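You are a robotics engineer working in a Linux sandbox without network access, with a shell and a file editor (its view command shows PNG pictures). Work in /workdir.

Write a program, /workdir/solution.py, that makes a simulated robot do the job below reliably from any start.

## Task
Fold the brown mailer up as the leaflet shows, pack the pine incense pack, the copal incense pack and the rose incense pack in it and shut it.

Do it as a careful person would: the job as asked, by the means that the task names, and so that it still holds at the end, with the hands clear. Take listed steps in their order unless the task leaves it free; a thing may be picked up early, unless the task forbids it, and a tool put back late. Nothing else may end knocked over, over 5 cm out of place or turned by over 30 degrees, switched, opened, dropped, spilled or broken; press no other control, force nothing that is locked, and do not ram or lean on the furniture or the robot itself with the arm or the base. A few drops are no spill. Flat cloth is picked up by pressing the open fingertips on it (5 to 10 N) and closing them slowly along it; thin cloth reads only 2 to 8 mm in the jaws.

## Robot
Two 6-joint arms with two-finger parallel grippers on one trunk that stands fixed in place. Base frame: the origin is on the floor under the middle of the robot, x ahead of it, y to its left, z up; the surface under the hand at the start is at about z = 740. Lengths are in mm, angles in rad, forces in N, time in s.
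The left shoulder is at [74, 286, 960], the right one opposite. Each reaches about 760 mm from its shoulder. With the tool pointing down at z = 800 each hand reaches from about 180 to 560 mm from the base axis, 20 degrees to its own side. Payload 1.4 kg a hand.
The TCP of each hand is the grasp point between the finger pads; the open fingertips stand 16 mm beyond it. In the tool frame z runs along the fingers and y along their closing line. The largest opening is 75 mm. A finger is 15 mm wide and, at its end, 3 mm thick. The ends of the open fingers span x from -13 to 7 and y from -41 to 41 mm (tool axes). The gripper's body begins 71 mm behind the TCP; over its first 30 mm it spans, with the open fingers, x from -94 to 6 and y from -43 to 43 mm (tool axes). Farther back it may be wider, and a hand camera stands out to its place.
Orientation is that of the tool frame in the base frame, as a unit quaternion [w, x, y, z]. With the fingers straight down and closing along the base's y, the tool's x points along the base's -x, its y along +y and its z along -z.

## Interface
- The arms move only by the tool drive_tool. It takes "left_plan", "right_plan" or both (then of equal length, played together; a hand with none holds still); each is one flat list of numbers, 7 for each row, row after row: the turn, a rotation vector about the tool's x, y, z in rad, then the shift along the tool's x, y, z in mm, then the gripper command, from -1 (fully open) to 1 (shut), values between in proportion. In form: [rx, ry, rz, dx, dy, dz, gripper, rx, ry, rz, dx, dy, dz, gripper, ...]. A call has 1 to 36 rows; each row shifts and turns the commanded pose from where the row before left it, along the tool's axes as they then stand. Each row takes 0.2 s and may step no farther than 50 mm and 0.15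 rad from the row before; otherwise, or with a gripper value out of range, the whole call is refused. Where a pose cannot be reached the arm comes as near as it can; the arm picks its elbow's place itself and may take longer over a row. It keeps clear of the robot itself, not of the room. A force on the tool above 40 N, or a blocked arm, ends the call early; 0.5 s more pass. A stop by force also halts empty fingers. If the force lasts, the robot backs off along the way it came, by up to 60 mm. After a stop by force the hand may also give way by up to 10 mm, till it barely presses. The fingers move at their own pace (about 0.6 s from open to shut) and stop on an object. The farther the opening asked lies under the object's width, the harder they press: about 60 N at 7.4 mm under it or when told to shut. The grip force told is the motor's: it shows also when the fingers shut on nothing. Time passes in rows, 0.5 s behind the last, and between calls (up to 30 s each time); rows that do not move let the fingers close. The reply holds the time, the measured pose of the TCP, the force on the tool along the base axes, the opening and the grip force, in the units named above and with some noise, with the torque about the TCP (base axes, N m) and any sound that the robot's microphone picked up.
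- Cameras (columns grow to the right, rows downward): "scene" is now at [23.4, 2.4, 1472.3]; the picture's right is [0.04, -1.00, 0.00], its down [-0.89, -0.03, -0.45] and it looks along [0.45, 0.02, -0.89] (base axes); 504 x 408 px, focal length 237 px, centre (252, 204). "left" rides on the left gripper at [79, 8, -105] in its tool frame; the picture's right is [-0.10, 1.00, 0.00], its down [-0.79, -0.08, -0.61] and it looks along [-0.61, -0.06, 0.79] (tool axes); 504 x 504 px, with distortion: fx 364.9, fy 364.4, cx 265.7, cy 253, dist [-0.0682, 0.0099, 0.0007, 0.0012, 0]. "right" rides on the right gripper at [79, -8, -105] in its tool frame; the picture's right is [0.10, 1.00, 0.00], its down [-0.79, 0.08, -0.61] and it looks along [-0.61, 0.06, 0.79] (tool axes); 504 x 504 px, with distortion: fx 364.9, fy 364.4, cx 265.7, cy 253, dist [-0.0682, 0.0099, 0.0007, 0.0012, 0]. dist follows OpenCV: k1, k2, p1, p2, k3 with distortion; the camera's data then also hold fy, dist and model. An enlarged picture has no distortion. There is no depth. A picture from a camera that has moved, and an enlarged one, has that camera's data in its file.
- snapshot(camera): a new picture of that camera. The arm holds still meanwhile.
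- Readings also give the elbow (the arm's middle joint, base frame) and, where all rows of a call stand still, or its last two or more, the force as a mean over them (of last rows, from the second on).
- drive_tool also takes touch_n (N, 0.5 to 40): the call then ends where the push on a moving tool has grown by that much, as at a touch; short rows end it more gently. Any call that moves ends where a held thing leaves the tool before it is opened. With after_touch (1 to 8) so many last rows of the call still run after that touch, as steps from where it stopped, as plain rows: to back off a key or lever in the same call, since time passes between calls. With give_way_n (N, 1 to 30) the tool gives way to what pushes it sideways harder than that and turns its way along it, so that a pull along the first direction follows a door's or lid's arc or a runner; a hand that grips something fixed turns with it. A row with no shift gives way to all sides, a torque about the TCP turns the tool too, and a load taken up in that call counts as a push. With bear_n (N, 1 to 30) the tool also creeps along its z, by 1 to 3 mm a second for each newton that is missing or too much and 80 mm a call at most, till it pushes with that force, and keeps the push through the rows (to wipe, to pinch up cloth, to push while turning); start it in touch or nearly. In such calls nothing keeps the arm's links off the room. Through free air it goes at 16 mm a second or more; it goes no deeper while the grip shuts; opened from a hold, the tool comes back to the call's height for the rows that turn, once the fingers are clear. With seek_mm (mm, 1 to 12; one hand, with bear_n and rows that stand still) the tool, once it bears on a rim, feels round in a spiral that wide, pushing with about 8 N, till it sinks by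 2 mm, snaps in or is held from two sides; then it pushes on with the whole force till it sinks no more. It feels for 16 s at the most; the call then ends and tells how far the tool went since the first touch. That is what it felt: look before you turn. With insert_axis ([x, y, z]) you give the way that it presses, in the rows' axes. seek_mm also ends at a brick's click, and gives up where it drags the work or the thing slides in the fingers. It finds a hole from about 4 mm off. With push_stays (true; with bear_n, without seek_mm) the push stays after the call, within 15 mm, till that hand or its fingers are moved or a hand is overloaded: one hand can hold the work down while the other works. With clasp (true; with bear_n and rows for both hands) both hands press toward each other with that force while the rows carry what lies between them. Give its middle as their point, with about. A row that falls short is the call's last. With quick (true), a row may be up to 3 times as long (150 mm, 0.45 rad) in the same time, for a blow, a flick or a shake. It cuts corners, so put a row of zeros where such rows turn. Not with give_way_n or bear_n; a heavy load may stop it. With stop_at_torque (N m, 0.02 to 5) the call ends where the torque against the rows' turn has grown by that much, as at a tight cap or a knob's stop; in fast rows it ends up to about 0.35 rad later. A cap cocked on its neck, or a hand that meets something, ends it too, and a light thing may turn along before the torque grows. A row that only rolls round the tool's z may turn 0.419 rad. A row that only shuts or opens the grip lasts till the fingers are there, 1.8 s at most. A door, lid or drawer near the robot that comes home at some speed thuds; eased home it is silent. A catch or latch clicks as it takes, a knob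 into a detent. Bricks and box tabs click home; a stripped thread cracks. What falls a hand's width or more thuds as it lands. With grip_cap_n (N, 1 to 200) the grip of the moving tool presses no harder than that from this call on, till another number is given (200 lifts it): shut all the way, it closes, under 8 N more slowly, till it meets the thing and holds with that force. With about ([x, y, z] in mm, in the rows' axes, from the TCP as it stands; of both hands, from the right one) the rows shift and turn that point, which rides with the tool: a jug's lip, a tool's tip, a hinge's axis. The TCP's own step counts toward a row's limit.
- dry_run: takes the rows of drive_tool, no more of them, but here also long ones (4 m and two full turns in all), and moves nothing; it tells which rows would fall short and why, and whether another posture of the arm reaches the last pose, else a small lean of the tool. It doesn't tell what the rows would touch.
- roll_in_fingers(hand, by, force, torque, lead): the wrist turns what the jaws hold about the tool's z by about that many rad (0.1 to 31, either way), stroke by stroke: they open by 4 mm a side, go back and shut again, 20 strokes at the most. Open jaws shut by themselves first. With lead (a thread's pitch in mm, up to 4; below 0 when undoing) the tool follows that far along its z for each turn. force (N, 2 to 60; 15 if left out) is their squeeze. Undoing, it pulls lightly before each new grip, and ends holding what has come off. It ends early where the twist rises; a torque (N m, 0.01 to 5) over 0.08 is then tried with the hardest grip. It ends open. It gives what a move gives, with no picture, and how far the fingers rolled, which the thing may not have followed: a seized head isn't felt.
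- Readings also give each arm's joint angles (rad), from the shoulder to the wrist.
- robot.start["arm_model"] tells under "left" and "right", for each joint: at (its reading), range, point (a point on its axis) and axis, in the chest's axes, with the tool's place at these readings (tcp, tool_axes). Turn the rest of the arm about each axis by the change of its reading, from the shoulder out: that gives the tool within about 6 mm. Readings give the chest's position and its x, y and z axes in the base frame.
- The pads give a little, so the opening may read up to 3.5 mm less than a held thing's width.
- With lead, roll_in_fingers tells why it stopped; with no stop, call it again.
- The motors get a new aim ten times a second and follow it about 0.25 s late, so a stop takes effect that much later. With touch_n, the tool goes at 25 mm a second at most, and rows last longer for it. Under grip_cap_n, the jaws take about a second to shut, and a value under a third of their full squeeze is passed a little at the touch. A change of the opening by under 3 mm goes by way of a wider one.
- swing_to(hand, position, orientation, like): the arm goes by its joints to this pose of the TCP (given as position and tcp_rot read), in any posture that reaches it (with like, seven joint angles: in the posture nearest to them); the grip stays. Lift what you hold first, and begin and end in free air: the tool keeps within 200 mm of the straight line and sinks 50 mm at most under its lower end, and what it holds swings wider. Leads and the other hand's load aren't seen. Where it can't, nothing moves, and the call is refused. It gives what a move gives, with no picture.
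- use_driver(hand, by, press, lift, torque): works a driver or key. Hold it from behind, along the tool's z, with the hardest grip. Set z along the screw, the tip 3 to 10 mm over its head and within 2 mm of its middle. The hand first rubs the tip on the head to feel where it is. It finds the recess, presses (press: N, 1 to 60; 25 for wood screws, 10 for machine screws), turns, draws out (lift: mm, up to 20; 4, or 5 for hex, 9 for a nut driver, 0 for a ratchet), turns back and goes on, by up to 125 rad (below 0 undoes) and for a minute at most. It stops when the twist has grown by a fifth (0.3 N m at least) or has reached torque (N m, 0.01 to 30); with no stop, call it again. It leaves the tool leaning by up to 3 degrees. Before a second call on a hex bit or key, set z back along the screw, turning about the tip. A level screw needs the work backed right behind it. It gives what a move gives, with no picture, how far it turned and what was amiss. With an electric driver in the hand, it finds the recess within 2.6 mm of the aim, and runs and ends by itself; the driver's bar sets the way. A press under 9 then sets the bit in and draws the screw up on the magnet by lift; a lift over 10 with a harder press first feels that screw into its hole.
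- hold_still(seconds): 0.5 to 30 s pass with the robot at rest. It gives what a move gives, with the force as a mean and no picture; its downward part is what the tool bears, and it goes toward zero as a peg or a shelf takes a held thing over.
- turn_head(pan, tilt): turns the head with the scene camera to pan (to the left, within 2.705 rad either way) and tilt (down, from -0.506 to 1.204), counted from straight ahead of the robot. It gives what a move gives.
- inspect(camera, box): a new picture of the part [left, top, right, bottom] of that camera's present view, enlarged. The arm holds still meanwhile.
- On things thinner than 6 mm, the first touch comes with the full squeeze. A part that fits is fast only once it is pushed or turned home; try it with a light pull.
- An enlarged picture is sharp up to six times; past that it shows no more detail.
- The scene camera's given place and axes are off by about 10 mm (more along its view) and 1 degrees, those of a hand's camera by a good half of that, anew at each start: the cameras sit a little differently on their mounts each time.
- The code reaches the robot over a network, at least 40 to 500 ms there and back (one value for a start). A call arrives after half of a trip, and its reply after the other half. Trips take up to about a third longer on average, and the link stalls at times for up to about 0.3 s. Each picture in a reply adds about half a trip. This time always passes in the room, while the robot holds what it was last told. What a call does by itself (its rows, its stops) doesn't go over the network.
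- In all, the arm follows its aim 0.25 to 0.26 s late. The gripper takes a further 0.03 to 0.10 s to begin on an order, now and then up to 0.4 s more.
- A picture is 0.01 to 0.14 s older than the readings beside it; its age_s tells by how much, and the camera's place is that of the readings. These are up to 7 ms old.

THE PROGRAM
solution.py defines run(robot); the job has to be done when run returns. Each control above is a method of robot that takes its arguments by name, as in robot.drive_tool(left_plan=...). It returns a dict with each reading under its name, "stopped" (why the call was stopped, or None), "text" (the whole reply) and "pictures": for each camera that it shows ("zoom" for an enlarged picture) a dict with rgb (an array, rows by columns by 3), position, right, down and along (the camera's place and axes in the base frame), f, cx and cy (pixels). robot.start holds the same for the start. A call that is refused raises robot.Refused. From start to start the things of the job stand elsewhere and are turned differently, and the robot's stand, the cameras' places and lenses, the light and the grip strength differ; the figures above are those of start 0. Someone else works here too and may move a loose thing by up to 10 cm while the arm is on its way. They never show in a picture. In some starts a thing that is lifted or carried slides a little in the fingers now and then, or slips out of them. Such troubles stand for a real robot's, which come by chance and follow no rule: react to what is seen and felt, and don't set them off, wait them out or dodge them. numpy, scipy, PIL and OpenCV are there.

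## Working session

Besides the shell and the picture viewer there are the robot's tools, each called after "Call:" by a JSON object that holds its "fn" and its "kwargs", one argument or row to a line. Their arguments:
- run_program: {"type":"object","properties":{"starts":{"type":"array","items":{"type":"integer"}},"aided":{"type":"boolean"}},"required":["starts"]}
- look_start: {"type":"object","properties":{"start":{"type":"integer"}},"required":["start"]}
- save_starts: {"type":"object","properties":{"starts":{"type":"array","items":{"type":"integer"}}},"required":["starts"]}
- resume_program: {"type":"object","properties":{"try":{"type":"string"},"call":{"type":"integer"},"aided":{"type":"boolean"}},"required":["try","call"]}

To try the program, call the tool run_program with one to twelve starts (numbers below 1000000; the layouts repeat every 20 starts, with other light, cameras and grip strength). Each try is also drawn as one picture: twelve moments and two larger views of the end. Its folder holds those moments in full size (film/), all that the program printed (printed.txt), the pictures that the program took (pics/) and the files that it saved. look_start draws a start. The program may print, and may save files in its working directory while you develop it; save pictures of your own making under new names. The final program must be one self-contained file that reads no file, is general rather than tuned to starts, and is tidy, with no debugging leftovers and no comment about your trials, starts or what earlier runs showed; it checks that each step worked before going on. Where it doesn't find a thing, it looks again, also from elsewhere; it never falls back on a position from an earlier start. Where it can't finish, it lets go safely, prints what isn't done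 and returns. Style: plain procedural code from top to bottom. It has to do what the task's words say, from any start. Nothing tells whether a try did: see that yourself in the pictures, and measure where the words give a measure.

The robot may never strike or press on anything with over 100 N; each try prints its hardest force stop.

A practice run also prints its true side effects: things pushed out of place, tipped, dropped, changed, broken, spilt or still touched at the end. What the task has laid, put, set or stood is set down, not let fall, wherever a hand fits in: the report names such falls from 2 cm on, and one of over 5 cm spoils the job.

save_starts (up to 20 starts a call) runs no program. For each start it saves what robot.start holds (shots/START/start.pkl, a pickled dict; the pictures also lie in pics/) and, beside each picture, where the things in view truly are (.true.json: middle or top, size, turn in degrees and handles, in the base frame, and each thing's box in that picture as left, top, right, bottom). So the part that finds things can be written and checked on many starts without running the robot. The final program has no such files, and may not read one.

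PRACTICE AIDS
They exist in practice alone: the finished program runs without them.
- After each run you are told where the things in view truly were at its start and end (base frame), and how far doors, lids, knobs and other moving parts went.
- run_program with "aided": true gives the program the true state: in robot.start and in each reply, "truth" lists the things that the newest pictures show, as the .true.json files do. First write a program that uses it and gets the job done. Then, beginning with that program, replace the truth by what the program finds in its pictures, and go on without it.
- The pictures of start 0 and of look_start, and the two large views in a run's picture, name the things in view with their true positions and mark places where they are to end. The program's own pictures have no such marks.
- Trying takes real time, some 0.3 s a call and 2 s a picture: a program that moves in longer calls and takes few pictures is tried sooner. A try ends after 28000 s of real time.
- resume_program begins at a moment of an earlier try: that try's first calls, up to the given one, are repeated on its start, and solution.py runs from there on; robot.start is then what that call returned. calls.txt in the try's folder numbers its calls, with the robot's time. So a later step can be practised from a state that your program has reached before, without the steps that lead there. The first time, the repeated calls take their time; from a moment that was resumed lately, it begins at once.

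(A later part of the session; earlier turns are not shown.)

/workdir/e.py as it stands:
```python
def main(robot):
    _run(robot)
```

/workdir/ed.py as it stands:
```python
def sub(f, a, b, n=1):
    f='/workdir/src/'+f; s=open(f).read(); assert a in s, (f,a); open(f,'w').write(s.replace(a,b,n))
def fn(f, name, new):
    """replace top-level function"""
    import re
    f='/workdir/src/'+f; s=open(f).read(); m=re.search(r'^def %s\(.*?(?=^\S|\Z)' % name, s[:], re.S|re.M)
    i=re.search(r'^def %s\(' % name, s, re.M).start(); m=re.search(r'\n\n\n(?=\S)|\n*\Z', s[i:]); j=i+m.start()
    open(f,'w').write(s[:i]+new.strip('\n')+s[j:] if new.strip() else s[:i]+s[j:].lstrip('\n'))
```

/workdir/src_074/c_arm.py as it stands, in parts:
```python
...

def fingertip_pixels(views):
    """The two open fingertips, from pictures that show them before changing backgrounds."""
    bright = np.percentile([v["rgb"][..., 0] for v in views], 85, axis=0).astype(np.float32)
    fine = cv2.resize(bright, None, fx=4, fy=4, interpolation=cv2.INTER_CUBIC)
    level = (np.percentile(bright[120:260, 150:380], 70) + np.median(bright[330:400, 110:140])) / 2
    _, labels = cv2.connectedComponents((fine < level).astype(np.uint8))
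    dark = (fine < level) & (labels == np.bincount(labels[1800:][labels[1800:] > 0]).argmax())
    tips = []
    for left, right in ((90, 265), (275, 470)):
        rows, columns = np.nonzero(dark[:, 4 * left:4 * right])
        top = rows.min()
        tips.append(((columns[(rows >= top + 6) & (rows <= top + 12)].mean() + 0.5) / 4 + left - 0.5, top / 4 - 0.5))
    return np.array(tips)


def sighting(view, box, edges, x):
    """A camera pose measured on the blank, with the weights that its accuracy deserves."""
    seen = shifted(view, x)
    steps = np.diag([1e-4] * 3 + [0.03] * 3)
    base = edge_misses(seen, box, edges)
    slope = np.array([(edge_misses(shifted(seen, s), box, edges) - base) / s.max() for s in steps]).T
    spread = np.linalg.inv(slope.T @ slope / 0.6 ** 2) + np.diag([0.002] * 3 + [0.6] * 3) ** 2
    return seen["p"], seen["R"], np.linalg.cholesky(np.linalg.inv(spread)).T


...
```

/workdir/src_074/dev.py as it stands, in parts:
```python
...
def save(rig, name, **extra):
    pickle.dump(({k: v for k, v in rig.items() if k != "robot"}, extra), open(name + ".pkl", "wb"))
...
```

```bash
cd /workdir && cat src/g_packsee.py src/h_pack.py src/i_shut.py
```

```text
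# ---------------------------------------------------------------- finding the packs
# A pack's place is (x, y, turn of its length).

PACK = vec(172, 36, 16)
PLAN_STEP = 4.0
PLAN = np.stack(np.broadcast_arrays(np.arange(100, 760, PLAN_STEP), np.arange(-660, 660, PLAN_STEP)[:, None], TABLE), -1)


def ramp(value, low, high):
    return np.clip((value - low) / (high - low), 0, 1)


def off_green(view):
    """The logarithms of a picture's red, green and blue, less those of the green table."""
    soft = np.log(cv2.GaussianBlur(view["rgb"].astype(np.float32), (0, 0), 1.0) + 4)
    green = soft[..., 1] - (soft[..., 0] + soft[..., 2]) / 2
    green[(soft[..., 1] < 3.6) | (soft[..., 2] > soft[..., 1])] = 0
    return np.moveaxis(soft - np.median(soft[green > np.percentile(green, 94)], 0), -1, 0)


def pack_map(view):
    """How much each pixel looks like a pack: lighter and a little warmer than the green table."""
    r, g, b = off_green(view)
    return ramp(g, 0.1, 0.3) * ramp(r - g, 0.04, 0.14) * ramp(r - b, 0.46, 0.36) * (0.3 + 0.7 * ramp(r - b, 0.08, 0.18))


def pack_pattern(along, across):
    """Weights for points about a pack's middle: its body counts for it, a band round it against it."""
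    body = ramp(abs(along), 88, 84) * ramp(abs(across), 20, 16)
    band = ramp(abs(along), 104, 100) * ramp(abs(across), 30, 26) - body
    return body / body.sum() - band / band.sum()


def pack_points(view, place):
    """The pixels of a pack and of a band round it, and how far along and across the pack they lie."""
    along, across = np.meshgrid(np.arange(-104, 105, 2.0), np.arange(-30, 31, 2.0))
    return project(view, in_room(place, np.stack([along, across, np.full(along.shape, PACK[2] / 2)], -1))), along, across


def fit_pack(view, likeness, place):
    """The place near a guess where a pack matches the picture best, and how well it does."""
    pattern = pack_pattern(*pack_points(view, place)[1:])

    def match(place):
        return (sample(likeness, pack_points(view, place)[0], 0.3) * pattern).sum()

    for scale in (7, 3, 1.5, 0.7, 0.3):
        for step in (np.r_[rz(place[2])[:2, 0], 0], np.r_[rz(place[2])[:2, 1], 0] * min(3 / scale, 1), vec(0, 0, 0.7) * min(3 / scale, 1)):
            place = max((place + step * scale * move for move in (0, -1, 1, -2, 2)), key=match)
    return place, match(place)


def standing_out(view, likeness, place):
    """How well something that matches a pack is set off on all four sides, as parts of other things are not."""
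    pixels, along, across = pack_points(view, place)
    body = pack_pattern(along, across) > 0
    seen, pale = sample(likeness, pixels, 0.3), sample(view["rgb"].min(-1).astype(np.float32), pixels, 0)
    sides = [~body & side for side in (along > 88, along < -88, across > 20, across < -20)]
    beyond = sample(likeness, project(view, in_room(place, [[[(end * x, y, 8) for y in (-6, 0, 6)] for x in range(88, 136, 4)] for end in (-1, 1)])), 0)
    if max(pale[side].mean() for side in sides) > 0.84 * pale[body].mean() or beyond.max(2).min(1).max() > 0.42:
        return -1.0
    return seen[body].mean() - max(seen[side].mean() for side in sides)


def plan_of(view, image, height, outside):
    return sample(image.astype(np.float32), project(view, PLAN + (0, 0, height)), outside)


def packs_in(view, known):
    """The places of the packs in a picture, the best match first; one that lies at a known place needn't stand out."""
    likeness = pack_map(view)
    plan = plan_of(view, likeness, PACK[2] / 2, 0.3)
    x, y = np.meshgrid(*[np.arange(-108, 109, PLAN_STEP)] * 2)
    turns = np.arange(-90, 90, 5.0)
    matches = np.array([cv2.filter2D(plan, -1, pack_pattern(x * cos(a) + y * sin(a), y * cos(a) - x * sin(a)).astype(np.float32))
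                        for a in turns])
    found = []
    while matches.max() > 0.3 and len(found) < 10:
        k, row, column = np.unravel_index(matches.argmax(), matches.shape)
        guess = vec(*PLAN[row, column, :2], turns[k])
        place, match = fit_pack(view, likeness, guess)
        familiar = any((abs(in_box(other, (*place[:2], 0))[:2]) < (30, 12)).all() for other in known)
        found.append((place, (match + (0.55 if familiar else standing_out(view, likeness, place))) / 2))
        for spent in (guess, place):
            matches[:, (abs(in_box(spent, PLAN)[..., :2]) < (110, 27)).all(-1)] = 0
    DEBUG("   packs", *["%s %.2f" % pack for pack in found if pack[1] > 0.25])
    return [place for place, match in sorted(found, key=lambda pack: -pack[1]) if match > 0.4]


def next_pack(view, packs):
    """Pine, then copal, then rose: of their paper bands copal's is the bluest and rose's the reddest."""
    red, _, blue = off_green(view)

    def redness(place):
        pixels, along, across = pack_points(view, place)
        return np.percentile(sample(red - blue, pixels, 1)[(abs(along) < 72) & (abs(across) < 9)], 12)

    return sorted(packs, key=redness)[len(packs) == 3]


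# ---------------------------------------------------------------- moving packs

PACK_GRIP = 14.0
PACK_OFFSET = 10.0
PACK_GAP = 56.0


def pack_goal(hand, place, lean, height, gap, back=0.0):
    """Jaws across a pack, the camera on the robot's side, the hand leaning back along the pack."""
    heading = (place[2] + 20 * SIDE[hand] + 90) % 180 - 90 - 20 * SIDE[hand]
    return in_room((*place[:2], heading), (PACK_OFFSET - back, 0, height)), rz(heading) @ ry(-lean) @ DOWN, gap, NO_FORCE


def lean_for(hand, *places):
    """The least lean with which a hand reaches packs at all these places; None if there is none."""
    for lean in sorted(range(-24, 52, 4), key=abs):
        if all(reachable(hand, pack_goal(hand, place, lean, height, 0.0)) for place in places for height in (4, 95)):
            return lean


def holds_pack(rig, hand):
    return abs(rig["read"][hand + "_opening"] - PACK[1]) < 6


def pick_pack(rig, hand, place, lean):
    """Pick a pack up if the hand's camera finds it where it was seen."""
    travel(rig, pause=1, **{hand: pack_goal(hand, place, lean, 90, PACK_GAP, 40)})
    view = look(rig, hand)
    seen, match = fit_pack(view, pack_map(view), place)
    DEBUG("   pack", place, lean, seen - place, "%.2f" % match)
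    if match < 0.4 or abs(seen - place).max() > 20:
        return False
    drive(rig, 160, **{hand: [pack_goal(hand, seen, lean, 30, PACK_GAP)]})
    settle(rig, hand)
    drive(rig, 100, **{hand: [pack_goal(hand, seen, lean, 4, PACK_GAP)]})
    grip(rig, hand, 0.0, PACK_GRIP)
    gap = 0.0 if holds_pack(rig, hand) else PACK_GAP
    drive(rig, 140, pause=1, **{hand: [pack_goal(hand, seen, lean, height, gap) for height in (4, 70)]})
    return holds_pack(rig, hand)


def lay_pack(rig, hand, place, lean):
    drive(rig, 180, **{hand: [pack_goal(hand, place, lean, 60, 0.0), pack_goal(hand, place, lean, 26, 0.0)]})
    settle(rig, hand)
    drive(rig, 80, **{hand: [pack_goal(hand, place, lean, 4, 0.0)]})
    grip(rig, hand, 50.0)
    drive(rig, 180, **{hand: [pack_goal(hand, place, lean, 90, 50.0)]})
    rig["packs"].append(place)


def move_pack(rig, hand, place, target):
    lean = lean_for(hand, place, target)
    if lean is not None and pick_pack(rig, hand, place, lean):
        lay_pack(rig, hand, target, lean)
        return True


def patch(place, *outline):
    """The cells of the table's plan inside an outline that is given in a place's axes."""
    corners = (in_room(place, np.c_[np.array(outline), np.zeros(len(outline))]) - PLAN[0, 0])[:, :2] / PLAN_STEP
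    return cv2.fillPoly(np.zeros(PLAN.shape[:2], np.uint8), [np.round(corners).astype(np.int32)], 1) > 0


def oblong(place, length, width):
    return patch(place, *[(x * length / 2, y * width / 2) for x, y in ((1, 1), (1, -1), (-1, -1), (-1, 1))])


def grown(cells, by):
    return cv2.distanceTransform((~cells).astype(np.uint8), cv2.DIST_L2, 3) * PLAN_STEP <= by


def blank_patch(box, up_to=300):
    half = HALF_OUTLINE[HALF_OUTLINE[:, 0] < up_to]
    return patch(box, *half, *half[::-1] * (1, -1))


def strange_things(rig, view, packs):
    """Where something else than bare table, the mailer or a pack is seen."""
    r, g, b = off_green(view)
    bare = plan_of(view, ((abs(r - g) < 0.11) & (abs(r - b) < 0.16) & (g < 0.55)) | (shadow_of(view, rig["box"], rig["folds"]) > 0), 0, 0) > 0.5
    for place in packs:
        bare |= oblong(place, PACK[0] + 16, PACK[1] + 16)
    strange = grown(~grown(bare, 9), 9)
    hidden = PLAN[0, :, 0] < 216
    strange[:, hidden] = strange[:, [hidden.sum()]]
    return strange


def working_room(start, y):
    """The part of the table that the blank and the low hands sweep if it is folded at this y."""
    aslant, straight = vec(ASLANT[0], y, ASLANT[1]), vec(STRAIGHT, y, 0)
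    legs = ((start, aslant, 300), (aslant, aslant * (1, 1, 0), 120), (aslant * (1, 1, 0), straight, 120))
    swept = np.any([blank_patch(a + (b - a) * share, up_to) for a, b, up_to in legs for share in np.linspace(0, 1, 9)], 0)
    hands = oblong(straight - (20, 0, 0), 70, 580) | oblong((415, y + 270, 0), 120, 150) | grown(oblong(TURNED, 8, 8), 140)
    hands |= oblong(PACKING + (60, 0, 0), 190, 400)
    return swept, swept | hands


def free_spot(hand, place, taken, room):
    """Where to lay a pack: far from the working room, clear of what is taken, within the hand's easy reach."""
    clear = cv2.distanceTransform((~room).astype(np.uint8), cv2.DIST_L2, 3) * PLAN_STEP
    away = np.linalg.norm((PLAN - shoulder(hand))[..., :2], axis=-1)
    far = np.linalg.norm(PLAN[..., :2] - place[:2], axis=-1)
    middle, spots = PLAN[30, 30], []
    for heading in (0, -15, 15, -30, 30):
        body = oblong((*middle[:2], heading), PACK[0] + 4, PACK[1] + 4)[:61, :61].astype(np.uint8)
        jaws = body | oblong((*middle[:2], heading), 60, PACK_GAP + 14)[:61, :61]
        margin = cv2.erode(clear, body)
        cost = 0.8 * np.maximum(away - 495, 0) + 0.5 * np.maximum(290 - PLAN[..., 0], 0) + 0.03 * far + 0.2 * abs(heading) - np.minimum(margin, 70)
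        cost[(margin < 8) | (cv2.dilate(taken.astype(np.uint8), jaws) > 0) | (PLAN[..., 0] < 230) | (away > 600)] = np.inf
        spots += [(cost.flat[k], (*PLAN.reshape(-1, 3)[k, :2], heading)) for k in np.argsort(cost, None)[:12] if cost.flat[k] < np.inf]
    return next((vec(*spot) for _, spot in sorted(spots) if lean_for(hand, place, vec(*spot)) is not None), None)


def hand_for(rig, place):
    return "left" if place[1] > rig["box"][1] else "right"


def pack_moves(rig, packs, strange, room, thrifty):
    """The moves that take the packs out of the working room, the outer ones first; None if they find no place."""
    places, moves = sorted(packs, key=lambda place: -abs(place[1] - rig["box"][1])), []
    for k, place in enumerate(places):
        if thrifty and not (oblong(place, PACK[0] + 6, PACK[1] + 6) & room).any():
            continue
        others = [oblong(other, *PACK[:2] + 8) for other in places[:k] + places[k + 1:]]
        places[k] = free_spot(hand_for(rig, place), place, np.any(others + [strange], 0), room)
        if places[k] is None:
            return None
        moves.append((hand_for(rig, place), place, places[k]))
    return moves


def plan_room(rig, view, packs):
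    """The handiest y at which the blank can be folded, and the moves of packs that this takes."""
    strange, plans = strange_things(rig, view, packs), []
    for y in np.arange(-80, 71, 10.0):
        swept, room = working_room(rig["box"], y)
        trouble = 0.25 * abs(y - np.clip(rig["box"][1] + 20, -40, 20)) + (swept & strange & ~grown(blank_patch(rig["box"]), 12)).sum()
        for thrifty in (True, False):
            moves = pack_moves(rig, packs, strange, room, thrifty)
            if moves is not None:
                plans.append((trouble + sum(8 + 3 * max(abs(lean_for(hand, spot)) - 12, 0) for hand, _, spot in moves), y, moves))
    if not plans:
        raise Failed("there is no room to fold the mailer")
    return min(plans, key=lambda plan: plan[0])[1:]


def find_packs(rig, count):
    """The head's view of the table and the packs that lie outside the mailer; a second look is made with the arms elsewhere."""
    for wider in (0, 60):
        travel(rig, pause=1, **{hand: park_pose(hand, wider) for hand in SIDE})
        view = look_down(rig, vec(400, rig["box"][1], TABLE), 600)
        packs = [place for place in packs_in(view, rig["packs"]) if (abs(in_box(rig["box"], (*place[:2], 0))[:2]) > (85, 135)).any()][:count]
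        if len(packs) == count:
            rig["packs"] = list(packs)
            break
    return view, packs


def slid_in_hand(rig, hand, lean):
    """How far a held pack has slid away from the camera, along its length."""
    tip, R, _, _ = pack_goal(hand, vec(0, 0, 0), lean, 4, 0.0)
    place, axes = true_mount(hand, rig["cal"][hand])
    view = dict(look(rig, hand), p=tip + R @ (place - TIP), R=R @ axes)
    seen, match = fit_pack(view, pack_map(view), vec(0, 0, 0))
    DEBUG("   in hand", seen, "%.2f" % match)
    return seen[0] * (match > 0.35)


def in_tray(rig, hand, lean, along, height, gap=0.0, press=0):
    """Jaws across the tray; the hand leans towards the front wall, so that its wrist keeps clear of the upright lid."""
    R = mirrored_axes(hand, ry(-19) @ rz(-90) @ ry(-lean) @ DOWN)
    return box_goal(rig, mirrored(hand, (5, along, height)), R, gap, vec(0, 0, -press))


def put_pack(rig, hand, place, lean, layer):
    """Take a held pack round the lid's wing and lay it on those in the tray; if the way is barred, back where it was."""
    level = np.clip(lean, -8, 16)
    low, high = CARD + PACK[2] * layer + (15, 11, 11)[layer], 108 + 80 * sin(abs(lean - level))
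    u, v, _ = in_box(rig["box"], rig["goal"][hand][0])
    start = lifted(rig["goal"][hand], 100)
    clear = moved(rig, hand, start, (0, max(290 - abs(v), 0) * (u > -70), 0))
    beside = moved(rig, hand, above(in_tray(rig, hand, level, 0, low), high), (-40, 270, 0))
    try:
        drive(rig, 180, **{hand: [start, clear]})
        travel(rig, 180, 1, **{hand: beside})
        if not holds_pack(rig, hand):
            return False
        inside = in_tray(rig, hand, level, slid_in_hand(rig, hand, lean) - PACK_OFFSET, low)
        drive(rig, 160, **{hand: [moved(rig, hand, above(inside, high), (-25, 0, 0)), above(inside, high)]})
        settle(rig, hand)
        if not holds_pack(rig, hand):
            drive(rig, 180, **{hand: [beside]})
            return False
        drive(rig, 90, **{hand: [inside]})
    except Stopped:
        drive(rig, 120, **{hand: [lifted(rig["goal"][hand], high), beside, clear]})
        lay_pack(rig, hand, place, lean)
        return False
    DEBUG("   put", tip_in_box(rig, hand), rig["read"][hand + "_opening"], live(rig))
    held = holds_pack(rig, hand)
    grip(rig, hand, 43.0)
    out = above(rig["goal"][hand], 104)
    drive(rig, 140, **{hand: [out, moved(rig, hand, out, (-40, 0, 0)), moved(rig, hand, out, (-50, 200, 20))]})
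    return held


def packs_in_tray(rig):
    """Count the packs in the tray by the height at which a fingertip meets them."""
    over = above(in_tray(rig, "left", 0, 0, 56), 104)
    beside = moved(rig, "left", over, (-40, 220, 0))
    travel(rig, left=beside)
    drive(rig, 180, left=[moved(rig, "left", over, (-25, 0, 0)), over])
    for count in (3, 2, 1, 0):
        drive(rig, 50, left=[in_tray(rig, "left", 0, 0, max(PACK[2] * count - 6, 4))])
        if tip_in_box(rig, "left")[2] > PACK[2] * count - 2 and rig["read"]["left_force"][2] > 4:
            break
    drive(rig, 140, left=[over, moved(rig, "left", over, (-40, 0, 0)), beside])
    return count


# ---------------------------------------------------------------- shutting the lid

def press_side(rig, side):
    """Shut fingertips press a side wall's top home again after the ears have lifted it."""
    def goal_at(press):
        return box_goal(rig, mirrored(side, (-8, 108.5, 74)), ry(-14) @ leaning(side, 3, 90, 90), 0.0, vec(0, 0, -press))

    travel(rig, **{side: lifted(goal_at(0), 90)})
    settle(rig, side)
    drive(rig, 70, pause=1, **{side: [goal_at(0), goal_at(26)]})
    DEBUG("   top", tip_in_box(rig, side), live(rig))
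    drive(rig, 200, **{side: [goal_at(0), moved(rig, side, goal_at(0), (-10, 10, 30)), moved(rig, side, goal_at(0), (-30, 120, 40))]})


def hold_front(rig, hand):
    """Hold the tray by its front wall with a hand that leans to its own side."""
    def goal_at(inner, gap):
        return box_goal(rig, mirrored(hand, (inner - gap / 2, 40, CARD + 4)), ry(-2) @ leaning(hand, 22, 90, 90), gap)

    travel(rig, **{hand: lifted(goal_at(-36, 26.0), 100)})
    settle(rig, hand)
    drive(rig, 130, **{hand: [lifted(goal_at(-36, 26.0), 14)]})
    grip(rig, hand, 0.0)
    rig["hold"] = hand, goal_at(-47.5, 0.0), 14
    drive(rig, 100, **{hand: [holding(rig, NO_FORCE)]})


def pushed_forward(rig, angle):
    """The folds as a push on a flap that has turned by this angle takes the play out of the back wall."""
    share = np.clip(angle / 60, 0, 1)
    return dict(rig["folds"], back=rig["folds"]["back"] + share * (88 - rig["folds"]["back"]), lid=rig["folds"]["lid"] + 3 * share)


def fold_wing(rig, side):
    """One fingertip sweeps the wing round; then the jaws pinch it towards the lid, so far that it stays square."""
    rest = rig["folds"][side + " wing"]

    def goal_at(angle, gap=75.0, clear=0.0):
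        out = 2.5 + clear + 1.5 * (cos(angle) > 0)
        spot = 172, 102 + 47 * cos(angle) + out * sin(angle), CARD / 2 + 47 * sin(angle) - out * cos(angle) - gap / 2
        tip = on_panel(pushed_forward(rig, angle - rest), "lid", mirrored(side, spot))
        return box_goal(rig, tip, leaning(side, 72, 90, 90), gap)

    start = moved(rig, side, goal_at(min(rest, 80)), (20, 0, 0))
    travel(rig, **{side: moved(rig, side, start, (0, 50, 0))})
    settle(rig, side)
    drive(rig, 110, **{side: [start]})
    drive(rig, 90, **{side: [goal_at(angle, 75.0, -3) for angle in np.arange(rest, 121, 20)] + [goal_at(135, 52.0)]}); PEEK(rig, 0)
    drive(rig, 50, **{side: [goal_at(148, 34.0), goal_at(165, 16.0)]})
    grip(rig, side, 0.0, 25)
    DEBUG("   wing", in_box(rig["box"], rig["goal"][side][0]) - tip_in_box(rig, side), rig["read"][side + "_opening"], live(rig))
    drive(rig, 140, cap=200, **{side: [goal_at(140, 50.0), goal_at(115), goal_at(90), moved(rig, side, goal_at(90), (0, 90, 0))]})
    rig["folds"][side + " wing"] = 88.0


def fold_tuck(rig, target=104):
    """Take the tuck flap by its side edge and turn it forwards."""
    rest = rig["folds"]["tuck"]

    def goal_at(angle, gap=0.0, out=0):
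        R, t = placing(dict(pushed_forward(rig, angle - rest), tuck=angle), "tuck")
        axes = R @ rx(-7 * angle / target) @ rz(63 + 9 * angle / target) @ frame((-1, 0, 0), (0, -1, 0))
        return box_goal(rig, R @ (250, 66, CARD / 2) + t - out * axes[:, 2], axes, gap)

    travel(rig, left=goal_at(rest, 56.0, 110))
    drive(rig, 160, left=[goal_at(rest, 56.0, 55)])
    settle(rig, "left")
    drive(rig, 110, left=[goal_at(rest, 56.0)])
    DEBUG("   tuck", grip(rig, "left", 0.0), live(rig))
    for angles in np.array_split(np.linspace(rest, target, 9), 3):
        drive(rig, 80, pause=1, left=[goal_at(angle) for angle in angles])
        DEBUG("   tuck", in_box(rig["box"], rig["goal"]["left"][0]) - tip_in_box(rig, "left"), rig["read"]["left_opening"], live(rig))
    after = max(rest, set_after(target - 5))
    drive(rig, 120, left=[goal_at(90), goal_at(70), goal_at(after)])
    grip(rig, "left", 36.0)
    drive(rig, 160, left=[goal_at(after, 36.0, 70)])
    rig["folds"]["tuck"] = after


def cradle_goal(rig, hand, lid, tuck, on_tuck, pitch, press, gap=None):
    """Jaws astride the ridge between lid and tuck flap, one fingertip on each."""
    folds, across = dict(rig["folds"], back=90.0, lid=lid, tuck=tuck), ry(-pitch)[:, 0]
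    front = on_panel(folds, "tuck", (210.6 + on_tuck, 0, 0))
    face = panel_directions(folds, "lid")[1]
    gap = gap or (on_panel(folds, "lid", (160, 0, 0)) - front) @ face / (across @ face)
    return box_goal(rig, front + across * gap / 2, ry(-pitch) @ leaning(hand, 0, 90, 90), gap, vec(-0.1, 0, -1) * press)


def lid_goal(rig, hand, lid, pitch, press, gap):
    """Open jaws whose far fingertip bears on the middle of the lid."""
    touch = on_panel(dict(rig["folds"], back=90.0, lid=lid), "lid", (169, 0, 0))
    return box_goal(rig, touch - ry(-pitch)[:, 0] * gap / 2, ry(-pitch) @ leaning(hand, 0, 90, 90), gap,
                    vec(-0.7 * cos(lid), 0, -1) * press)


# The way down: the folds of lid and tuck flap, the near fingertip's distance from their crease, the hand's lean,
# its push and its opening (0: both fingertips touch).
CRADLE = ((8, 66, 52, 18, 0, 66.0), (14, 82, 53, 12, 1, 66.0), (17, 98, 52, 8, 2, 66.0), (20, 116, 50, 8, 4, 0),
          (27, 119, 50, 13, 6, 0), (36, 120, 50, 17, 6, 0), (45, 120, 49, 21, 6, 0), (53, 119, 46, 24, 7, 0),
          (60, 116, 39, 25, 7, 0))


def lower_lid(rig):
    """One hand's jaws bend the tuck flap in and bring the lid down, so that the flap goes in behind the front wall.

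    The other hand guides the wing that stands farther out past its side wall."""
    guide = min(SIDE, key=lambda side: rig["folds"][side + " wing"])
    hand = OTHER[guide]

    def beside(out):
        return box_goal(rig, mirrored(guide, (14, out, 93)), leaning(guide, 68, 100, 90), 0.0)

    start = cradle_goal(rig, hand, 0, 34, 50, 22, 0, 66.0)
    travel(rig, **{hand: lifted(start, 240), guide: beside(150)})
    drive(rig, 120, **{hand: [start], guide: [beside(125)]})
    settle(rig, hand, guide)
    for step, out in zip(CRADLE, (116, 104, 97, 97, 99, 125, 150, 170, 190)):
        drive(rig, 60, **{hand: [cradle_goal(rig, hand, *step)], guide: [beside(out)]})
        DEBUG("   cradle", step[:2], tip_in_box(rig, hand) - in_box(rig["box"], rig["goal"][hand][0]), rig["read"][hand + "_opening"], live(rig))
    for step in ((63, 6, 6, 46.0), (70, -4, 6, 75.0), (84, -6, 9, 75.0), (90, -6, 16, 75.0)):
        drive(rig, 60, **{hand: [lid_goal(rig, hand, *step)]})
        DEBUG("   lid", step[0], tip_in_box(rig, hand) - in_box(rig["box"], rig["goal"][hand][0]), live(rig))
    drive(rig, 100, **{hand: [lifted(rig["goal"][hand], 130)]}); PEEK(rig, 0)
    rig["folds"].update(lid=88.0, tuck=90.0)


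def press_front(rig):
    """The tuck flap has pushed the front wall out: one hand holds the lid down, the other pushes the wall upright again."""
    def pusher(u, force=0):
        return box_goal(rig, (u, -40, 56), leaning("right", 40, 160, 80), 0.0, vec(force, 0, -0.3 * force))

    hold_down(rig, "left", (-2, 50), leaning("left", 25, 80, 90), 22, level=77)
    travel(rig, right=lifted(pusher(-80), 100))
    drive(rig, 140, right=[pusher(-76)])
    settle(rig, "right")
    drive_held(rig, 50, "right", [pusher(-58, 2), pusher(-51, 11)], pause=2)
    DEBUG("   front", tip_in_box(rig, "right"), tip_in_box(rig, "left"), live(rig))
    drive_held(rig, 90, "right", [pusher(-58), pusher(-80), lifted(pusher(-85), 110)])
    let_go(rig, 130); PEEK(rig, 0)
```

```bash
cd /workdir && cat src/dev.py; for s in 101 104 111; do echo == $s; cat runs/074_start$s/debug.txt | cut -c1-220 | head -40; done
```

```text
import pickle, os
from PIL import Image
np.set_printoptions(precision=1, suppress=True, linewidth=200)
import builtins
def DEBUG(*a, **k):
    with open("debug.txt", "a") as f: builtins.print(*a, **k, file=f)
START = {}
def key_of(robot): return "%.1f_%.1f_%.1f" % tuple(robot.start["pictures"]["scene"]["position"])
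def cached(robot):
    rig = new_rig(robot); import glob
    old, _ = pickle.load(open("/workdir/state/cal_" + key_of(robot) + ".pkl", "rb"))
    for k in ("cal", "scene", "box"): rig[k] = old[k]
    centre_on_arms(rig); RIG[0] = rig
    return rig
def resumed(robot, start, box, **folds):
    rig = new_rig(type("S", (), {"start": pickle.load(open("/workdir/shots/%d/start.pkl" % start, "rb"))}))
    key = key_of(rig["robot"]); rig["robot"] = robot; rig["read"] = robot.hold_still(seconds=0.5)
    old, _ = pickle.load(open("/workdir/state/cal_" + key + ".pkl", "rb"))
    for k in ("cal", "scene", "box"): rig[k] = old[k]
    centre_on_arms(rig); RIG[0] = rig; rig["box"] = vec(*box); rig["folds"].update({k.replace("_", " "): v for k, v in folds.items()})
    for h in SIDE: restart_from_here(rig, h, rig["read"][h + "_opening"])
    return rig
LONG = {"front wall": "front", "back wall": "back", "lid": "lid", "tuck flap": "tuck"}
for _s in ("left", "right"):
    for _n, _k in (("front ear", "front ear"), ("back ear", "back ear"), ("outer wall", "outer"), ("wall top", "top"), ("inner wall", "inner"), ("lid wing", "wing")):
        LONG[_s + " " + _n] = _s + " " + _k
def take(rig, T):
    for n, t in T.items():
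        if "now" in t and n[13:] in LONG: rig["folds"][LONG[n[13:]]] = t["now"]
def live(rig):
    T = {t["name"]: t for t in rig["read"].get("truth", [])}; m = T.get("brown mailer")
    return " ".join("%s=%.1f" % (SHORT[n[13:]], t["now"]) for n, t in sorted(T.items()) if "now" in t and n[13:] in SHORT and abs(t["now"]) > 0.6) + (" | %.0f %.0f %.0f yaw %.0f tilt %.0f" % (*m["centre"], m["yaw"], m["tilt"]) if m else "")
def PEEK(rig, hand): DEBUG("      live", live(rig))
def learn(rig): take(rig, {t["name"]: t for t in rig["read"].get("truth", [])})
def focus(rig, at, half=120): truth(rig, "focus", at=at, half=half)
def sync(rig, tag=""):
    take(rig, truth(rig, "%s %.0fs" % (tag, rig["read"]["time"]), half=200))
    import json, glob; TRUE.append((tag, rig["box"].copy(), dict(rig["folds"]), rig["scene"].copy())); pickle.dump(TRUE, open("true.pkl", "wb"))
TRUE = []
def save(rig, name, **extra):
    pickle.dump(({k: v for k, v in rig.items() if k != "robot"}, extra), open(name + ".pkl", "wb"))
def load(robot, path):
    rig, extra = pickle.load(open("/workdir/runs/" + path + ".pkl", "rb"))
    rig["robot"] = robot; RIG[0] = rig; rig.setdefault("clicks", 0); rig.setdefault("packs", [])
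    if "goal" not in rig: rig["goal"] = {h: park_pose(h) for h in SIDE}
    if "box" in extra: rig["box"] = extra["box"]
    return rig, extra
SHORT = {"front wall": "F", "back wall": "B", "lid": "LID", "tuck flap": "TUCK"}
for _s in ("left", "right"):
    for _n, _k in (("front ear", "fe"), ("back ear", "be"), ("outer wall", "o"), ("wall top", "t"), ("inner wall", "i"), ("lid wing", "w")):
        SHORT[_s + " " + _n] = _s[0].upper() + _k
def truth(rig, tag="", cams=("scene",), at=None, half=260):
    T = {}
    for c in cams:
        if c == "scene":
            whole = shifted(rig["head"], rig["scene"])
            centre = in_room(rig["box"], (30, 0, 40) if at is None else at)
            x, y = project(whole, centre)
            w = half * whole["f"][0] / ((centre - whole["p"]) @ whole["R"][:, 2])
            r = rig["robot"].inspect(camera="scene", box=[int(x - w), int(y - 0.81 * w), int(x + w), int(y + 0.81 * w)])
        else:
            r = rig["robot"].snapshot(camera=c)
        for t in r.get("truth", []): T[t["name"]] = t
    o = " ".join("%s=%.1f" % (SHORT[n[13:]], t["now"]) for n, t in sorted(T.items()) if "now" in t and n[13:] in SHORT and abs(t["now"]) > 0.6)
    m = T.get("brown mailer")
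    print(tag, "|", o, "|", "%.0f %.0f %.0f yaw %.0f tilt %.0f" % (*m["centre"], m["yaw"], m["tilt"]) if m else "")
    return T
def state(rig, h, tag=""):
    p, R = tip_pose(rig, h)
    DEBUG(tag, h, "aim", in_box(rig["box"], rig["goal"][h][0]), "at", in_box(rig["box"], p), "F", rig["read"][h + "_force"], "gap", rig["read"][h + "_opening"], rig["read"]["stopped"] or "", rig["read"].get("sound", ""))
def bp(rig, p, R, gap=0.0, F=(0, 0, 0)):
    return in_room(rig["box"], p), rz(rig["box"][2]) @ R, gap, rz(rig["box"][2]) @ F
LOG = []
_drive = drive
STRICT = [True]
def drive(rig, *a, **k):
    try: _drive(rig, *a, **k)
    finally:
        known = ("time", "left_", "right_", "chest", "head", "left joints", "right joints", "stops so far")
        for line in rig["read"]["text"].split("\n"):
            if not line.startswith(known): DEBUG("   !! %.0fs" % rig["read"]["time"], line[:170])
def ALARM(rig):
    state(rig, "left"); state(rig, "right"); ALARMS.append(1)
    if len(ALARMS) > 4: raise Failed("too many stops")
ALARMS = []
STAGES = []
def STAGE(rig, what):
    STAGES.append((what, rig["read"]["time"])); DEBUG("== %s %.0fs call %d" % (what, rig["read"]["time"], rig["robot"].calls)); save(rig, "s%03d" % rig["robot"].calls)
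def CHECK(rig):
    T = {t["name"]: t for t in rig["robot"].last_truth}; m = T.get("brown mailer")
    DEBUG("   true", live({"read": {"truth": rig["robot"].last_truth}}), "| mine", rig["box"])
    if m and m["tilt"] > 50: raise Failed("toppled")

def swing(rig, h, g): return travel(rig, **{h: g})
def fg(rig, p, R, gap, side, F=(0, 0, 0)):
    return bp(rig, vec(*p) - R @ (0, side * gap / 2, 0), R, gap, F)

def fstate(rig, h, side, tag=""):
    p, R = tip_pose(rig, h); g = rig["goal"][h]
    print(tag, h[0], "aim", in_box(rig["box"], g[0] + g[1] @ (0, side * g[2] / 2, 0)), "at", in_box(rig["box"], p + R @ (0, side * g[2] / 2, 0)), "F", rig["read"][h + "_force"], "gap", rig["read"][h + "_opening"], rig["read"]["stopped"] or "", end=" ")


class Spy:
    def __init__(s, robot): s.r = robot; s.log = []; s.calls = 0; s.last_truth = []
    def __getattr__(s, n): return getattr(s.r, n)
    def inspect(s, **k):
        s.calls += 1; r = s.r.inspect(**k); s.last_truth = r.get("truth", []); return r
    def snapshot(s, **k):
        s.calls += 1; return s.r.snapshot(**k)
    def drive_tool(s, **k):
        s.calls += 1
        r = s.r.drive_tool(**k); rig = RIG[0]
        s.log.append((k, {n: v for n, v in r.items() if n not in ("pictures", "truth")}, dict(rig["aim"]), dict(rig["goal"]), rig.get("box"), live({"read": r}))); return r
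RIG = [None]
_run, _new_rig = run, new_rig
def new_rig(robot):
    RIG[0] = _new_rig(robot); return RIG[0]
def WHERE(e):
    import traceback; return STAGES[-1:], [f.name + ":%d" % f.lineno for f in traceback.extract_tb(e.__traceback__)][1:7]
def run(robot):
    robot = Spy(robot)
    try: main(robot)
    except Exception as e:
        import traceback; m = ("EXC", repr(e), STAGES[-1:], [f.name + ":%d" % f.lineno for f in traceback.extract_tb(e.__traceback__)][2:7]); print(*m); DEBUG(*m)
    pickle.dump(robot.log, open("log.pkl", "wb"))

def which(robot):
    import glob
    for f in glob.glob("/workdir/shots/*/start.pkl"):
        if np.allclose(pickle.load(open(f, "rb"))["pictures"]["scene"]["position"], robot.start["pictures"]["scene"]["position"]): return int(f.split("/")[-2])

KEPT = []
def KEEP(rig, view, unsure):
    KEPT.append((rig["read"]["time"], {k: view[k] for k in ("p", "R", "f", "c", "dist", "rgb", "hidden")}, rig["box"].copy(), dict(rig["folds"]), unsure, rig["robot"].last_truth)); pickle.dump(KEPT, open("kept.pkl", "wb"))
== 101
left 13 rms 1.36 [0.  0.8 0.  0.1 1.1 4.2] [-1.  -1.2  0.5 -0.7]
right 13 rms 1.11 [-0.2  0.1  0.1  1.2  0.3 -0.8] [ 0.9  0.5 -0.2 -0.5]
box [283.8  82.2  -8.3] [283.9  82.2  -8.3] 249 80.2
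   packs [ 418.3 -255.3  -10.3] 0.89 [358.4 391.2  14.5] 0.72 [ 469.1 -159.9    5.8] 0.70
   locate [-0.1 -0.3  0. ] {'back': 0, 'lid': 0} missed 0.000
FAILED there is no room to fold the mailer ([], ['fold_walls:1910', 'make_room:1859', 'plan_room:1582'])
== 104
left 13 rms 1.00 [ 0.2 -0.9 -0.5 -2.5 -0.4 -0.2] [-0.4 -0.7  0.1 -0.4]
EXC ValueError('zero-size array to reduction operation minimum which has no identity') [] ['run:2006', 'survey:731', '<genexpr>:731', 'calibrate:710', 'fingertip_pixels:436']
== 111
left 12 rms 0.93 [ 0.1 -0.1  0.  -1.4  2.3  1.4] [-0.4 -0.3 -0.1  0.1]
right 13 rms 67.82 [-0.7 -1.1  1.9  0.1  0.   0.9] [   0.     0.8  263.9 -555.3]
box [308.7  10.7  14.5] [308.7  10.7  14.5] 274 78.3
left 12 rms 0.89 [ 0.1 -0.3 -0.3 -1.4  2.3  1.5] [-0.4 -0.3  0.1 -0.1]
right 13 rms 67.96 [-0.7 -1.1  1.8  0.1 -0.   0.7] [   0.     0.8  262.6 -557.4]
box [308.7  10.7  14.5] [308.7  10.7  14.5] 274 154.7
left 12 rms 0.88 [ 0.1 -0.1 -0.  -1.4  2.3  1.5] [-0.4 -0.3 -0.   0.1]
right 13 rms 67.81 [-0.7 -1.2  2.   0.1  0.   0.9] [  -0.1    0.6  263.1 -555.6]
box [308.7  10.7  14.5] [308.7  10.7  14.5] 274 231.8
FAILED the blank could not be measured ([], ['survey:737'])
EXC KeyError('box') [] ['run:2011', 'back_off:1809']
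```

```bash
cd /workdir && cat > tipdbg.py <<'EOF'
import sys, glob, numpy as np, cv2
from PIL import Image
tiles=[]
for s,h in ((104,'left'),(104,'right'),(111,'left'),(111,'right'),(100,'left'),(100,'right')):
    fs=sorted(glob.glob(f'runs/074_start{s}/pics/*_{h}.png'))[1:14]
    A=np.array([np.array(Image.open(f).convert('RGB')) for f in fs])
    print(s,h,len(fs),A.shape)
    b=np.percentile(A[...,0],85,axis=0)
    level=(np.percentile(b[120:260,150:380],70)+np.median(b[330:400,110:140]))/2
    print(level,np.percentile(b[120:260,150:380],70),np.median(b[330:400,110:140]))
    tiles.append(np.dstack([b]*3).astype(np.uint8))
Image.fromarray(np.vstack([np.hstack(tiles[:3]),np.hstack(tiles[3:])])).save('tmp_tips.png')
EOF
python3 tipdbg.py; ls runs/074_start104/pics | head -20
```

```text
104 left 13 (13, 504, 504, 3)
120.69999999999999 182.2 59.2
104 right 13 (13, 504, 504, 3)
85.80000000000001 134.4 37.2
111 left 13 (13, 504, 504, 3)
116.6 181.4 51.8
111 right 13 (13, 504, 504, 3)
135.3 205.4 65.19999999999999
100 left 13 (13, 504, 504, 3)
122.7 188.0 57.4
100 right 13 (13, 504, 504, 3)
158.6 204.6 112.6
000_left.json
000_left.png
000_right.json
000_right.png
000_scene.json
000_scene.png
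002_scene.json
002_scene.png
003_zoom.json
003_zoom.png
004_zoom.json
004_zoom.png
005_zoom.json
005_zoom.png
006_zoom.json
006_zoom.png
008_left.json
008_left.png
011_left.json
011_left.png
```

View /workdir/tmp_tips.png

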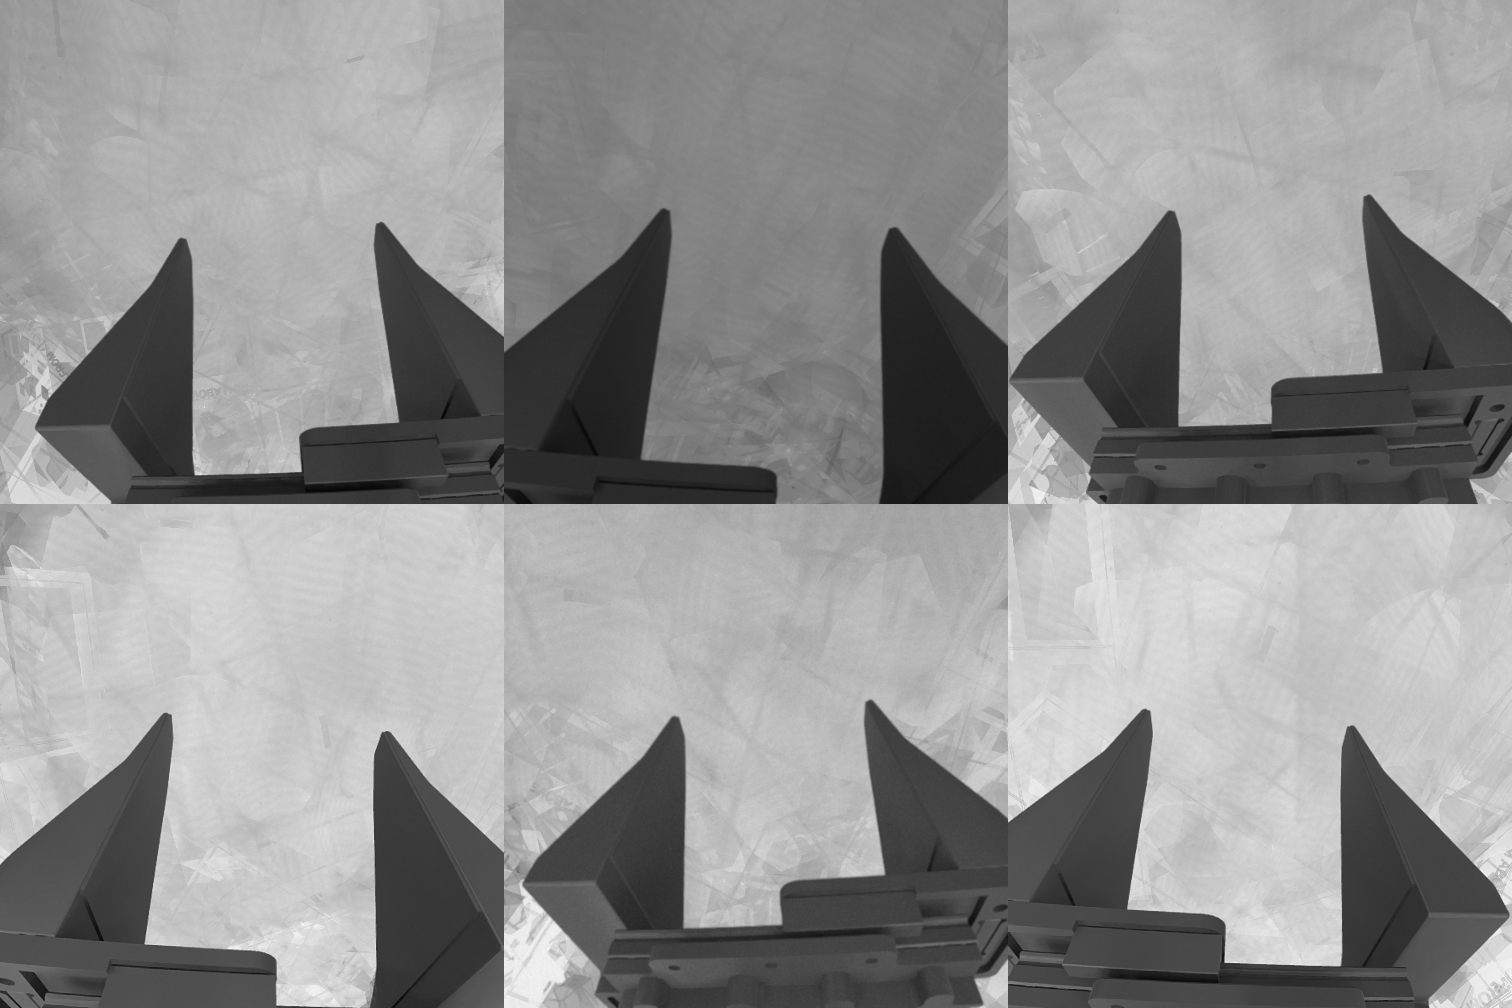

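```bash
cd /workdir && python3 - <<'EOF'
from ed import *
fn('c_arm.py','fingertip_pixels','''def fingertip_pixels(views):
    """The two open fingertips, from pictures that show them before changing backgrounds."""
    bright = np.percentile([v["rgb"][..., 0] for v in views], 85, axis=0).astype(np.float32)
    ground = np.percentile(bright[120:260, 150:380], 70)
    level = (ground + np.median(bright[bright < 0.55 * ground])) / 2
    tips = []
    for left, right in ((90, 265), (275, 470)):
        dark = cv2.resize(bright[:, left:right], None, fx=4, fy=4, interpolation=cv2.INTER_CUBIC) < level
        _, labels = cv2.connectedComponents(dark.astype(np.uint8))
        rows, columns = np.nonzero(labels == np.bincount(labels[1000:][dark[1000:]]).argmax())
        top = rows.min()
        tips.append(((columns[(rows >= top + 6) & (rows <= top + 12)].mean() + 0.5) / 4 + left - 0.5, top / 4 - 0.5))
    return np.array(tips)
''')
EOF
./mk.sh e.py; cat > tipdbg2.py <<'EOF'
import sys, glob, numpy as np, cv2
from PIL import Image
import solution as S
import importlib.util
src=open('src_074/c_arm.py').read(); i=src.index('def fingertip_pixels'); j=src.index('def sighting'); ns={'np':np,'cv2':cv2}; exec(src[i:j],ns)
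for s in (100,101,103,104,105,106,108,109,110,111):
  for h in ('left','right'):
    fs=sorted(glob.glob(f'runs/074_start{s}/pics/*_{h}.png'))[1:14]
    V=[{'rgb':np.array(Image.open(f).convert('RGB'))} for f in fs]
    try: old=ns['fingertip_pixels'](V).ravel()
    except Exception as e: old=None
    print(s,h,S.fingertip_pixels(V).ravel(),old)
EOF
python3 tipdbg2.py; for s in 108; do echo == $s; cat runs/074_start$s/debug.txt | cut -c1-250 | tail -60; done
```

```text
100 left [170.4 211.8 365.6 195.2] [170.4 211.8 365.6 195.5]
100 right [136.9 204.5 343.  221. ] [137.  204.2 342.9 220.8]
101 left [172.6 203.  381.2 181.8] [172.7 203.  381.2 181.8]
101 right [161.9 205.8 354.5 222. ] [161.9 205.8 354.5 222. ]
103 left [172.6 213.8 361.9 197.8] [172.6 213.8 361.9 197.8]
103 right [150.4 200.2 348.2 215. ] [150.3 200.2 348.2 215. ]
104 left [181.8 237.5 380.1 221.5] [181.8 237.5 380.1 221.5]
104 right [160.  208.  389.5 227. ] None
105 left [173.1 204.2 366.7 185.8] [173.2 204.2 366.7 186. ]
105 right [163.3 204.  376.5 223. ] [163.3 204.  376.5 223. ]
106 left [169.2 236.5 371.  219. ] [169.2 236.5 371.  219. ]
106 right [187.8 201.  379.6 217.2] [187.7 201.  379.6 217.2]
108 left [154.9 211.2 381.6 190.5] [154.9 211.2 381.6 190.5]
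108 right [172.8 193.  367.2 210.5] [172.8 193.  367.2 210.8]
109 left [164.6 227.8 354.1 211. ] [164.5 228.  354.1 211.2]
109 right [162.8 217.5 365.1 234. ] [162.8 217.5 365.1 234. ]
110 left [163.3 223.2 368.3 207.5] [163.2 223.5 368.3 207.5]
110 right [176.4 204.  370.1 219. ] [176.4 204.  370.1 219. ]
111 left [162.2 210.  359.7 194. ] [162.2 210.  359.7 194. ]
111 right [165.9 208.2 386.  226.5] [166.  208.2 275.2 454.2]
== 108
   pack [472.2 268.8 -16.3] 0 [ 4.6 -2.9 -0.5] 0.75
   pack [ 509.1 -176.2   11.9] 4 [ 2.4  1.7 -0.5] 0.68
   packs [ 530.8 -292.9  -25.2] 0.67 [277.7 388.1  29.2] 0.64 [ 335.6 -276.     1. ] 0.59
   locate [-0.1 -0.  -0. ] {'back': 0, 'lid': 1} missed 0.000
== sliding the blank into reach 115s call 91
   table [array([123.7, 133.4,   1.1]), array([ -53.3, -161.5,    2.2])] [ -55. -162.    0.]
   slide [306.6  20.5   9.7] [329.  50.  49.] {'left': [24, 24, 24], 'right': [24, 24, 18]} [array([ 32.4, -10. ,   1.4]), array([7.3, 1. , 1.6])]  | 344 52 742 yaw -43 tilt 0
   slide [306.6  20.5   9.7] [329.  50.  49.] {'left': [24, 24, 24], 'right': [24, 24, 18]} [array([ 9.1, -1.6,  2.3]), array([9. , 3.2, 1.6])]  | 339 50 742 yaw -41 tilt 0
   slide [306.6  20.5   9.7] [329.  50.  49.] {'left': [24, 24, 24], 'right': [24, 24, 18]} [array([-23. ,   7.6,   4.3]), array([7.9, 2.3, 1.6])]  | 339 50 742 yaw -41 tilt 0
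   locate [10.7 -2.2 -0.3] {'back': 0, 'lid': 1} missed 0.000
   true  | 339 50 742 yaw -41 tilt 0 | mine [339.7  47.8  48.7]
== raising the back wall 137s call 103
   landed -0.1
   pinch gap 66.2  | 338 48 742 yaw -41 tilt 0
   pinch gap 66.2 F=15.0 | 338 48 741 yaw -41 tilt 0
   pinch gap 66.0 F=40.3 | 338 48 741 yaw -41 tilt 0
      live F=9.3 | 337 48 749 yaw -41 tilt 9
      live B=105.6 F=11.7 LID=-4.6 | 338 49 741 yaw -41 tilt 0
      live B=106.2 F=11.8 Lw=3.0 LID=-4.8 TUCK=-1.1 | 342 50 741 yaw -43 tilt 0
   locate [ 2.3  0.3 -2.4] {'front': 12, 'back': 52, 'lid': -1} missed 0.000
   true Lw=1.3 TUCK=-1.1 | 342 50 741 yaw -43 tilt 0 | mine [342.   48.   46.3]
== raising the front wall 204s call 136
   push front short 6.5 miss [ 6.8 -0.3 -2.7] [0.4, -0.9, -0.8] [2.7 2.9 0. ]
   push front short -3.9 miss [-3.6  1.7 -3.6] [-6.8, -4.8, 1.7] [4.1 4.3 0.2]
      live B=50.7 F=91.0 | 342 50 741 yaw -43 tilt 0
   push front short 1.2 miss [ 1.   0.1 -0.7] [-2.4, -2.6, 2.4] [ 4.1  4.3 -2.5]
      live B=50.7 F=108.9 | 342 51 741 yaw -43 tilt 0
   locate [-0.3  0.3 -0.1] {'front': 54, 'back': 53, 'lid': -2} missed 0.000
   true Lw=1.2 TUCK=-1.1 | 342 51 741 yaw -43 tilt 0 | mine [341.7  48.3  46.2]
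== turning the blank straight 238s call 159
   box [343.4  53.9  46.5] 2.8 B=46.4 F=87.6 Lw=1.2 | 345 56 741 yaw -43 tilt 0
   box [375.8  53.2   0.5] 2.6 B=46.6 F=88.4 | 374 55 741 yaw -89 tilt 0
   locate [ 5.1 -2.1  0.3] {'front': 52, 'back': 49, 'lid': -3} missed 0.000
   true  | 380 54 742 yaw -89 tilt 0 | mine [380.8  51.    0.7]
== raising the right side 269s call 172
   landed 2.5
   pinch gap 68.0 F=52.9 | 380 52 742 yaw -89 tilt 0
   pinch gap 67.2 B=45.8 F=52.9 Ri=19.1 Rt=0.9 | 380 52 742 yaw -89 tilt 0
   pinch gap 64.8 B=45.8 F=52.9 Ri=49.1 | 380 52 742 yaw -89 tilt 0
   locate [-0.5 -2.1  0.1] {'back': 49, 'lid': -4} missed 0.000
   true Ri=16.1 | 380 52 742 yaw -89 tilt 0 | mine [380.4  48.9   0.8]
== raising the left side 295s call 185
   landed 4.2
   pinch gap 73.0 Lw=1.2 Ri=16.1 | 380 53 742 yaw -89 tilt 0
   pinch gap 70.0 F=52.8 Li=17.3 Lw=1.2 Lt=3.1 | 380 53 742 yaw -89 tilt 0
   pinch gap 64.2 F=52.8 Li=50.2 Lw=1.2 | 379 53 742 yaw -89 tilt 0
   locate [-1.   1.  -0.2] {'back': 49, 'lid': -4} missed 0.000
   true Li=15.8 Lt=-1.6 Ri=16.2 | 379 53 741 yaw -89 tilt 0 | mine [379.3  50.    0.6]
== folding the left side 319s call 198
   push left back ear short -7.2 miss [3.6 7.2 3.6] [-2.9, 2.2, 0.9] [ 1.2 -5.7 -1. ]
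      live B=48.2 F=52.8 Lbe=118.4 Li=15.8 Lw=1.1 Lt=-1.6 | 379 53 741 yaw -89 tilt 0
   push left front ear short -3.4 miss [5.6 3.1 1.4] [3.1, 3.5, -0.4] [-1.1 -5.7 -0.9]
      live B=46.7 F=49.3 Lbe=58.5 Lfe=113.6 Li=15.8 Lt=-1.6 | 379 53 741 yaw -89 tilt 0
   locate [ 0.4  0.7 -0. ] {'left back ear': 61, 'left front ear': 61, 'front': 48, 'back': 49, 'lid': -5} missed 0.017
   true B=46.7 F=48.8 Lbe=58.5 Lfe=56.1 Rt=-1.4 | 379 53 741 yaw -89 tilt 0 | mine [379.7  50.7   0.6]
   roll miss [ 1.   0.9 -4.9] B=45.7 F=46.9 Lbe=89.6 Lfe=89.5 Li=145.3 Lo=90.1 Lt=25.1 | 379 53 741 yaw -89 tilt 0
   press 20 [-27.2 111.6  11. ] [0.0, 0.7, 20.3] B=45.7 F=46.9 Lbe=89.4 Lfe=89.4 Li=120.5 Lo=90.0 Lt=59.1 | 380 53 741 yaw -89 tilt 0
   press 26 [-26.5 112.   10.2] [-3.1, 0.7, 26.4] B=45.7 F=46.9 Lbe=89.4 Lfe=89.4 Li=119.4 Lo=89.9 Lt=60.3 | 380 53 741 yaw -89 tilt 0
   press 31 [-26.2 112.    8.9] [-4.1, 0.6, 31.9] B=45.7 F=46.9 Lbe=89.2 Lfe=89.2 Li=111.5 Lo=89.7 Lt=68.6 | 380 53 741 yaw -89 tilt 0
FAILED the left side wall didn't lock ([('folding the left side', 319.0)], ['fold_walls:1921'])
```

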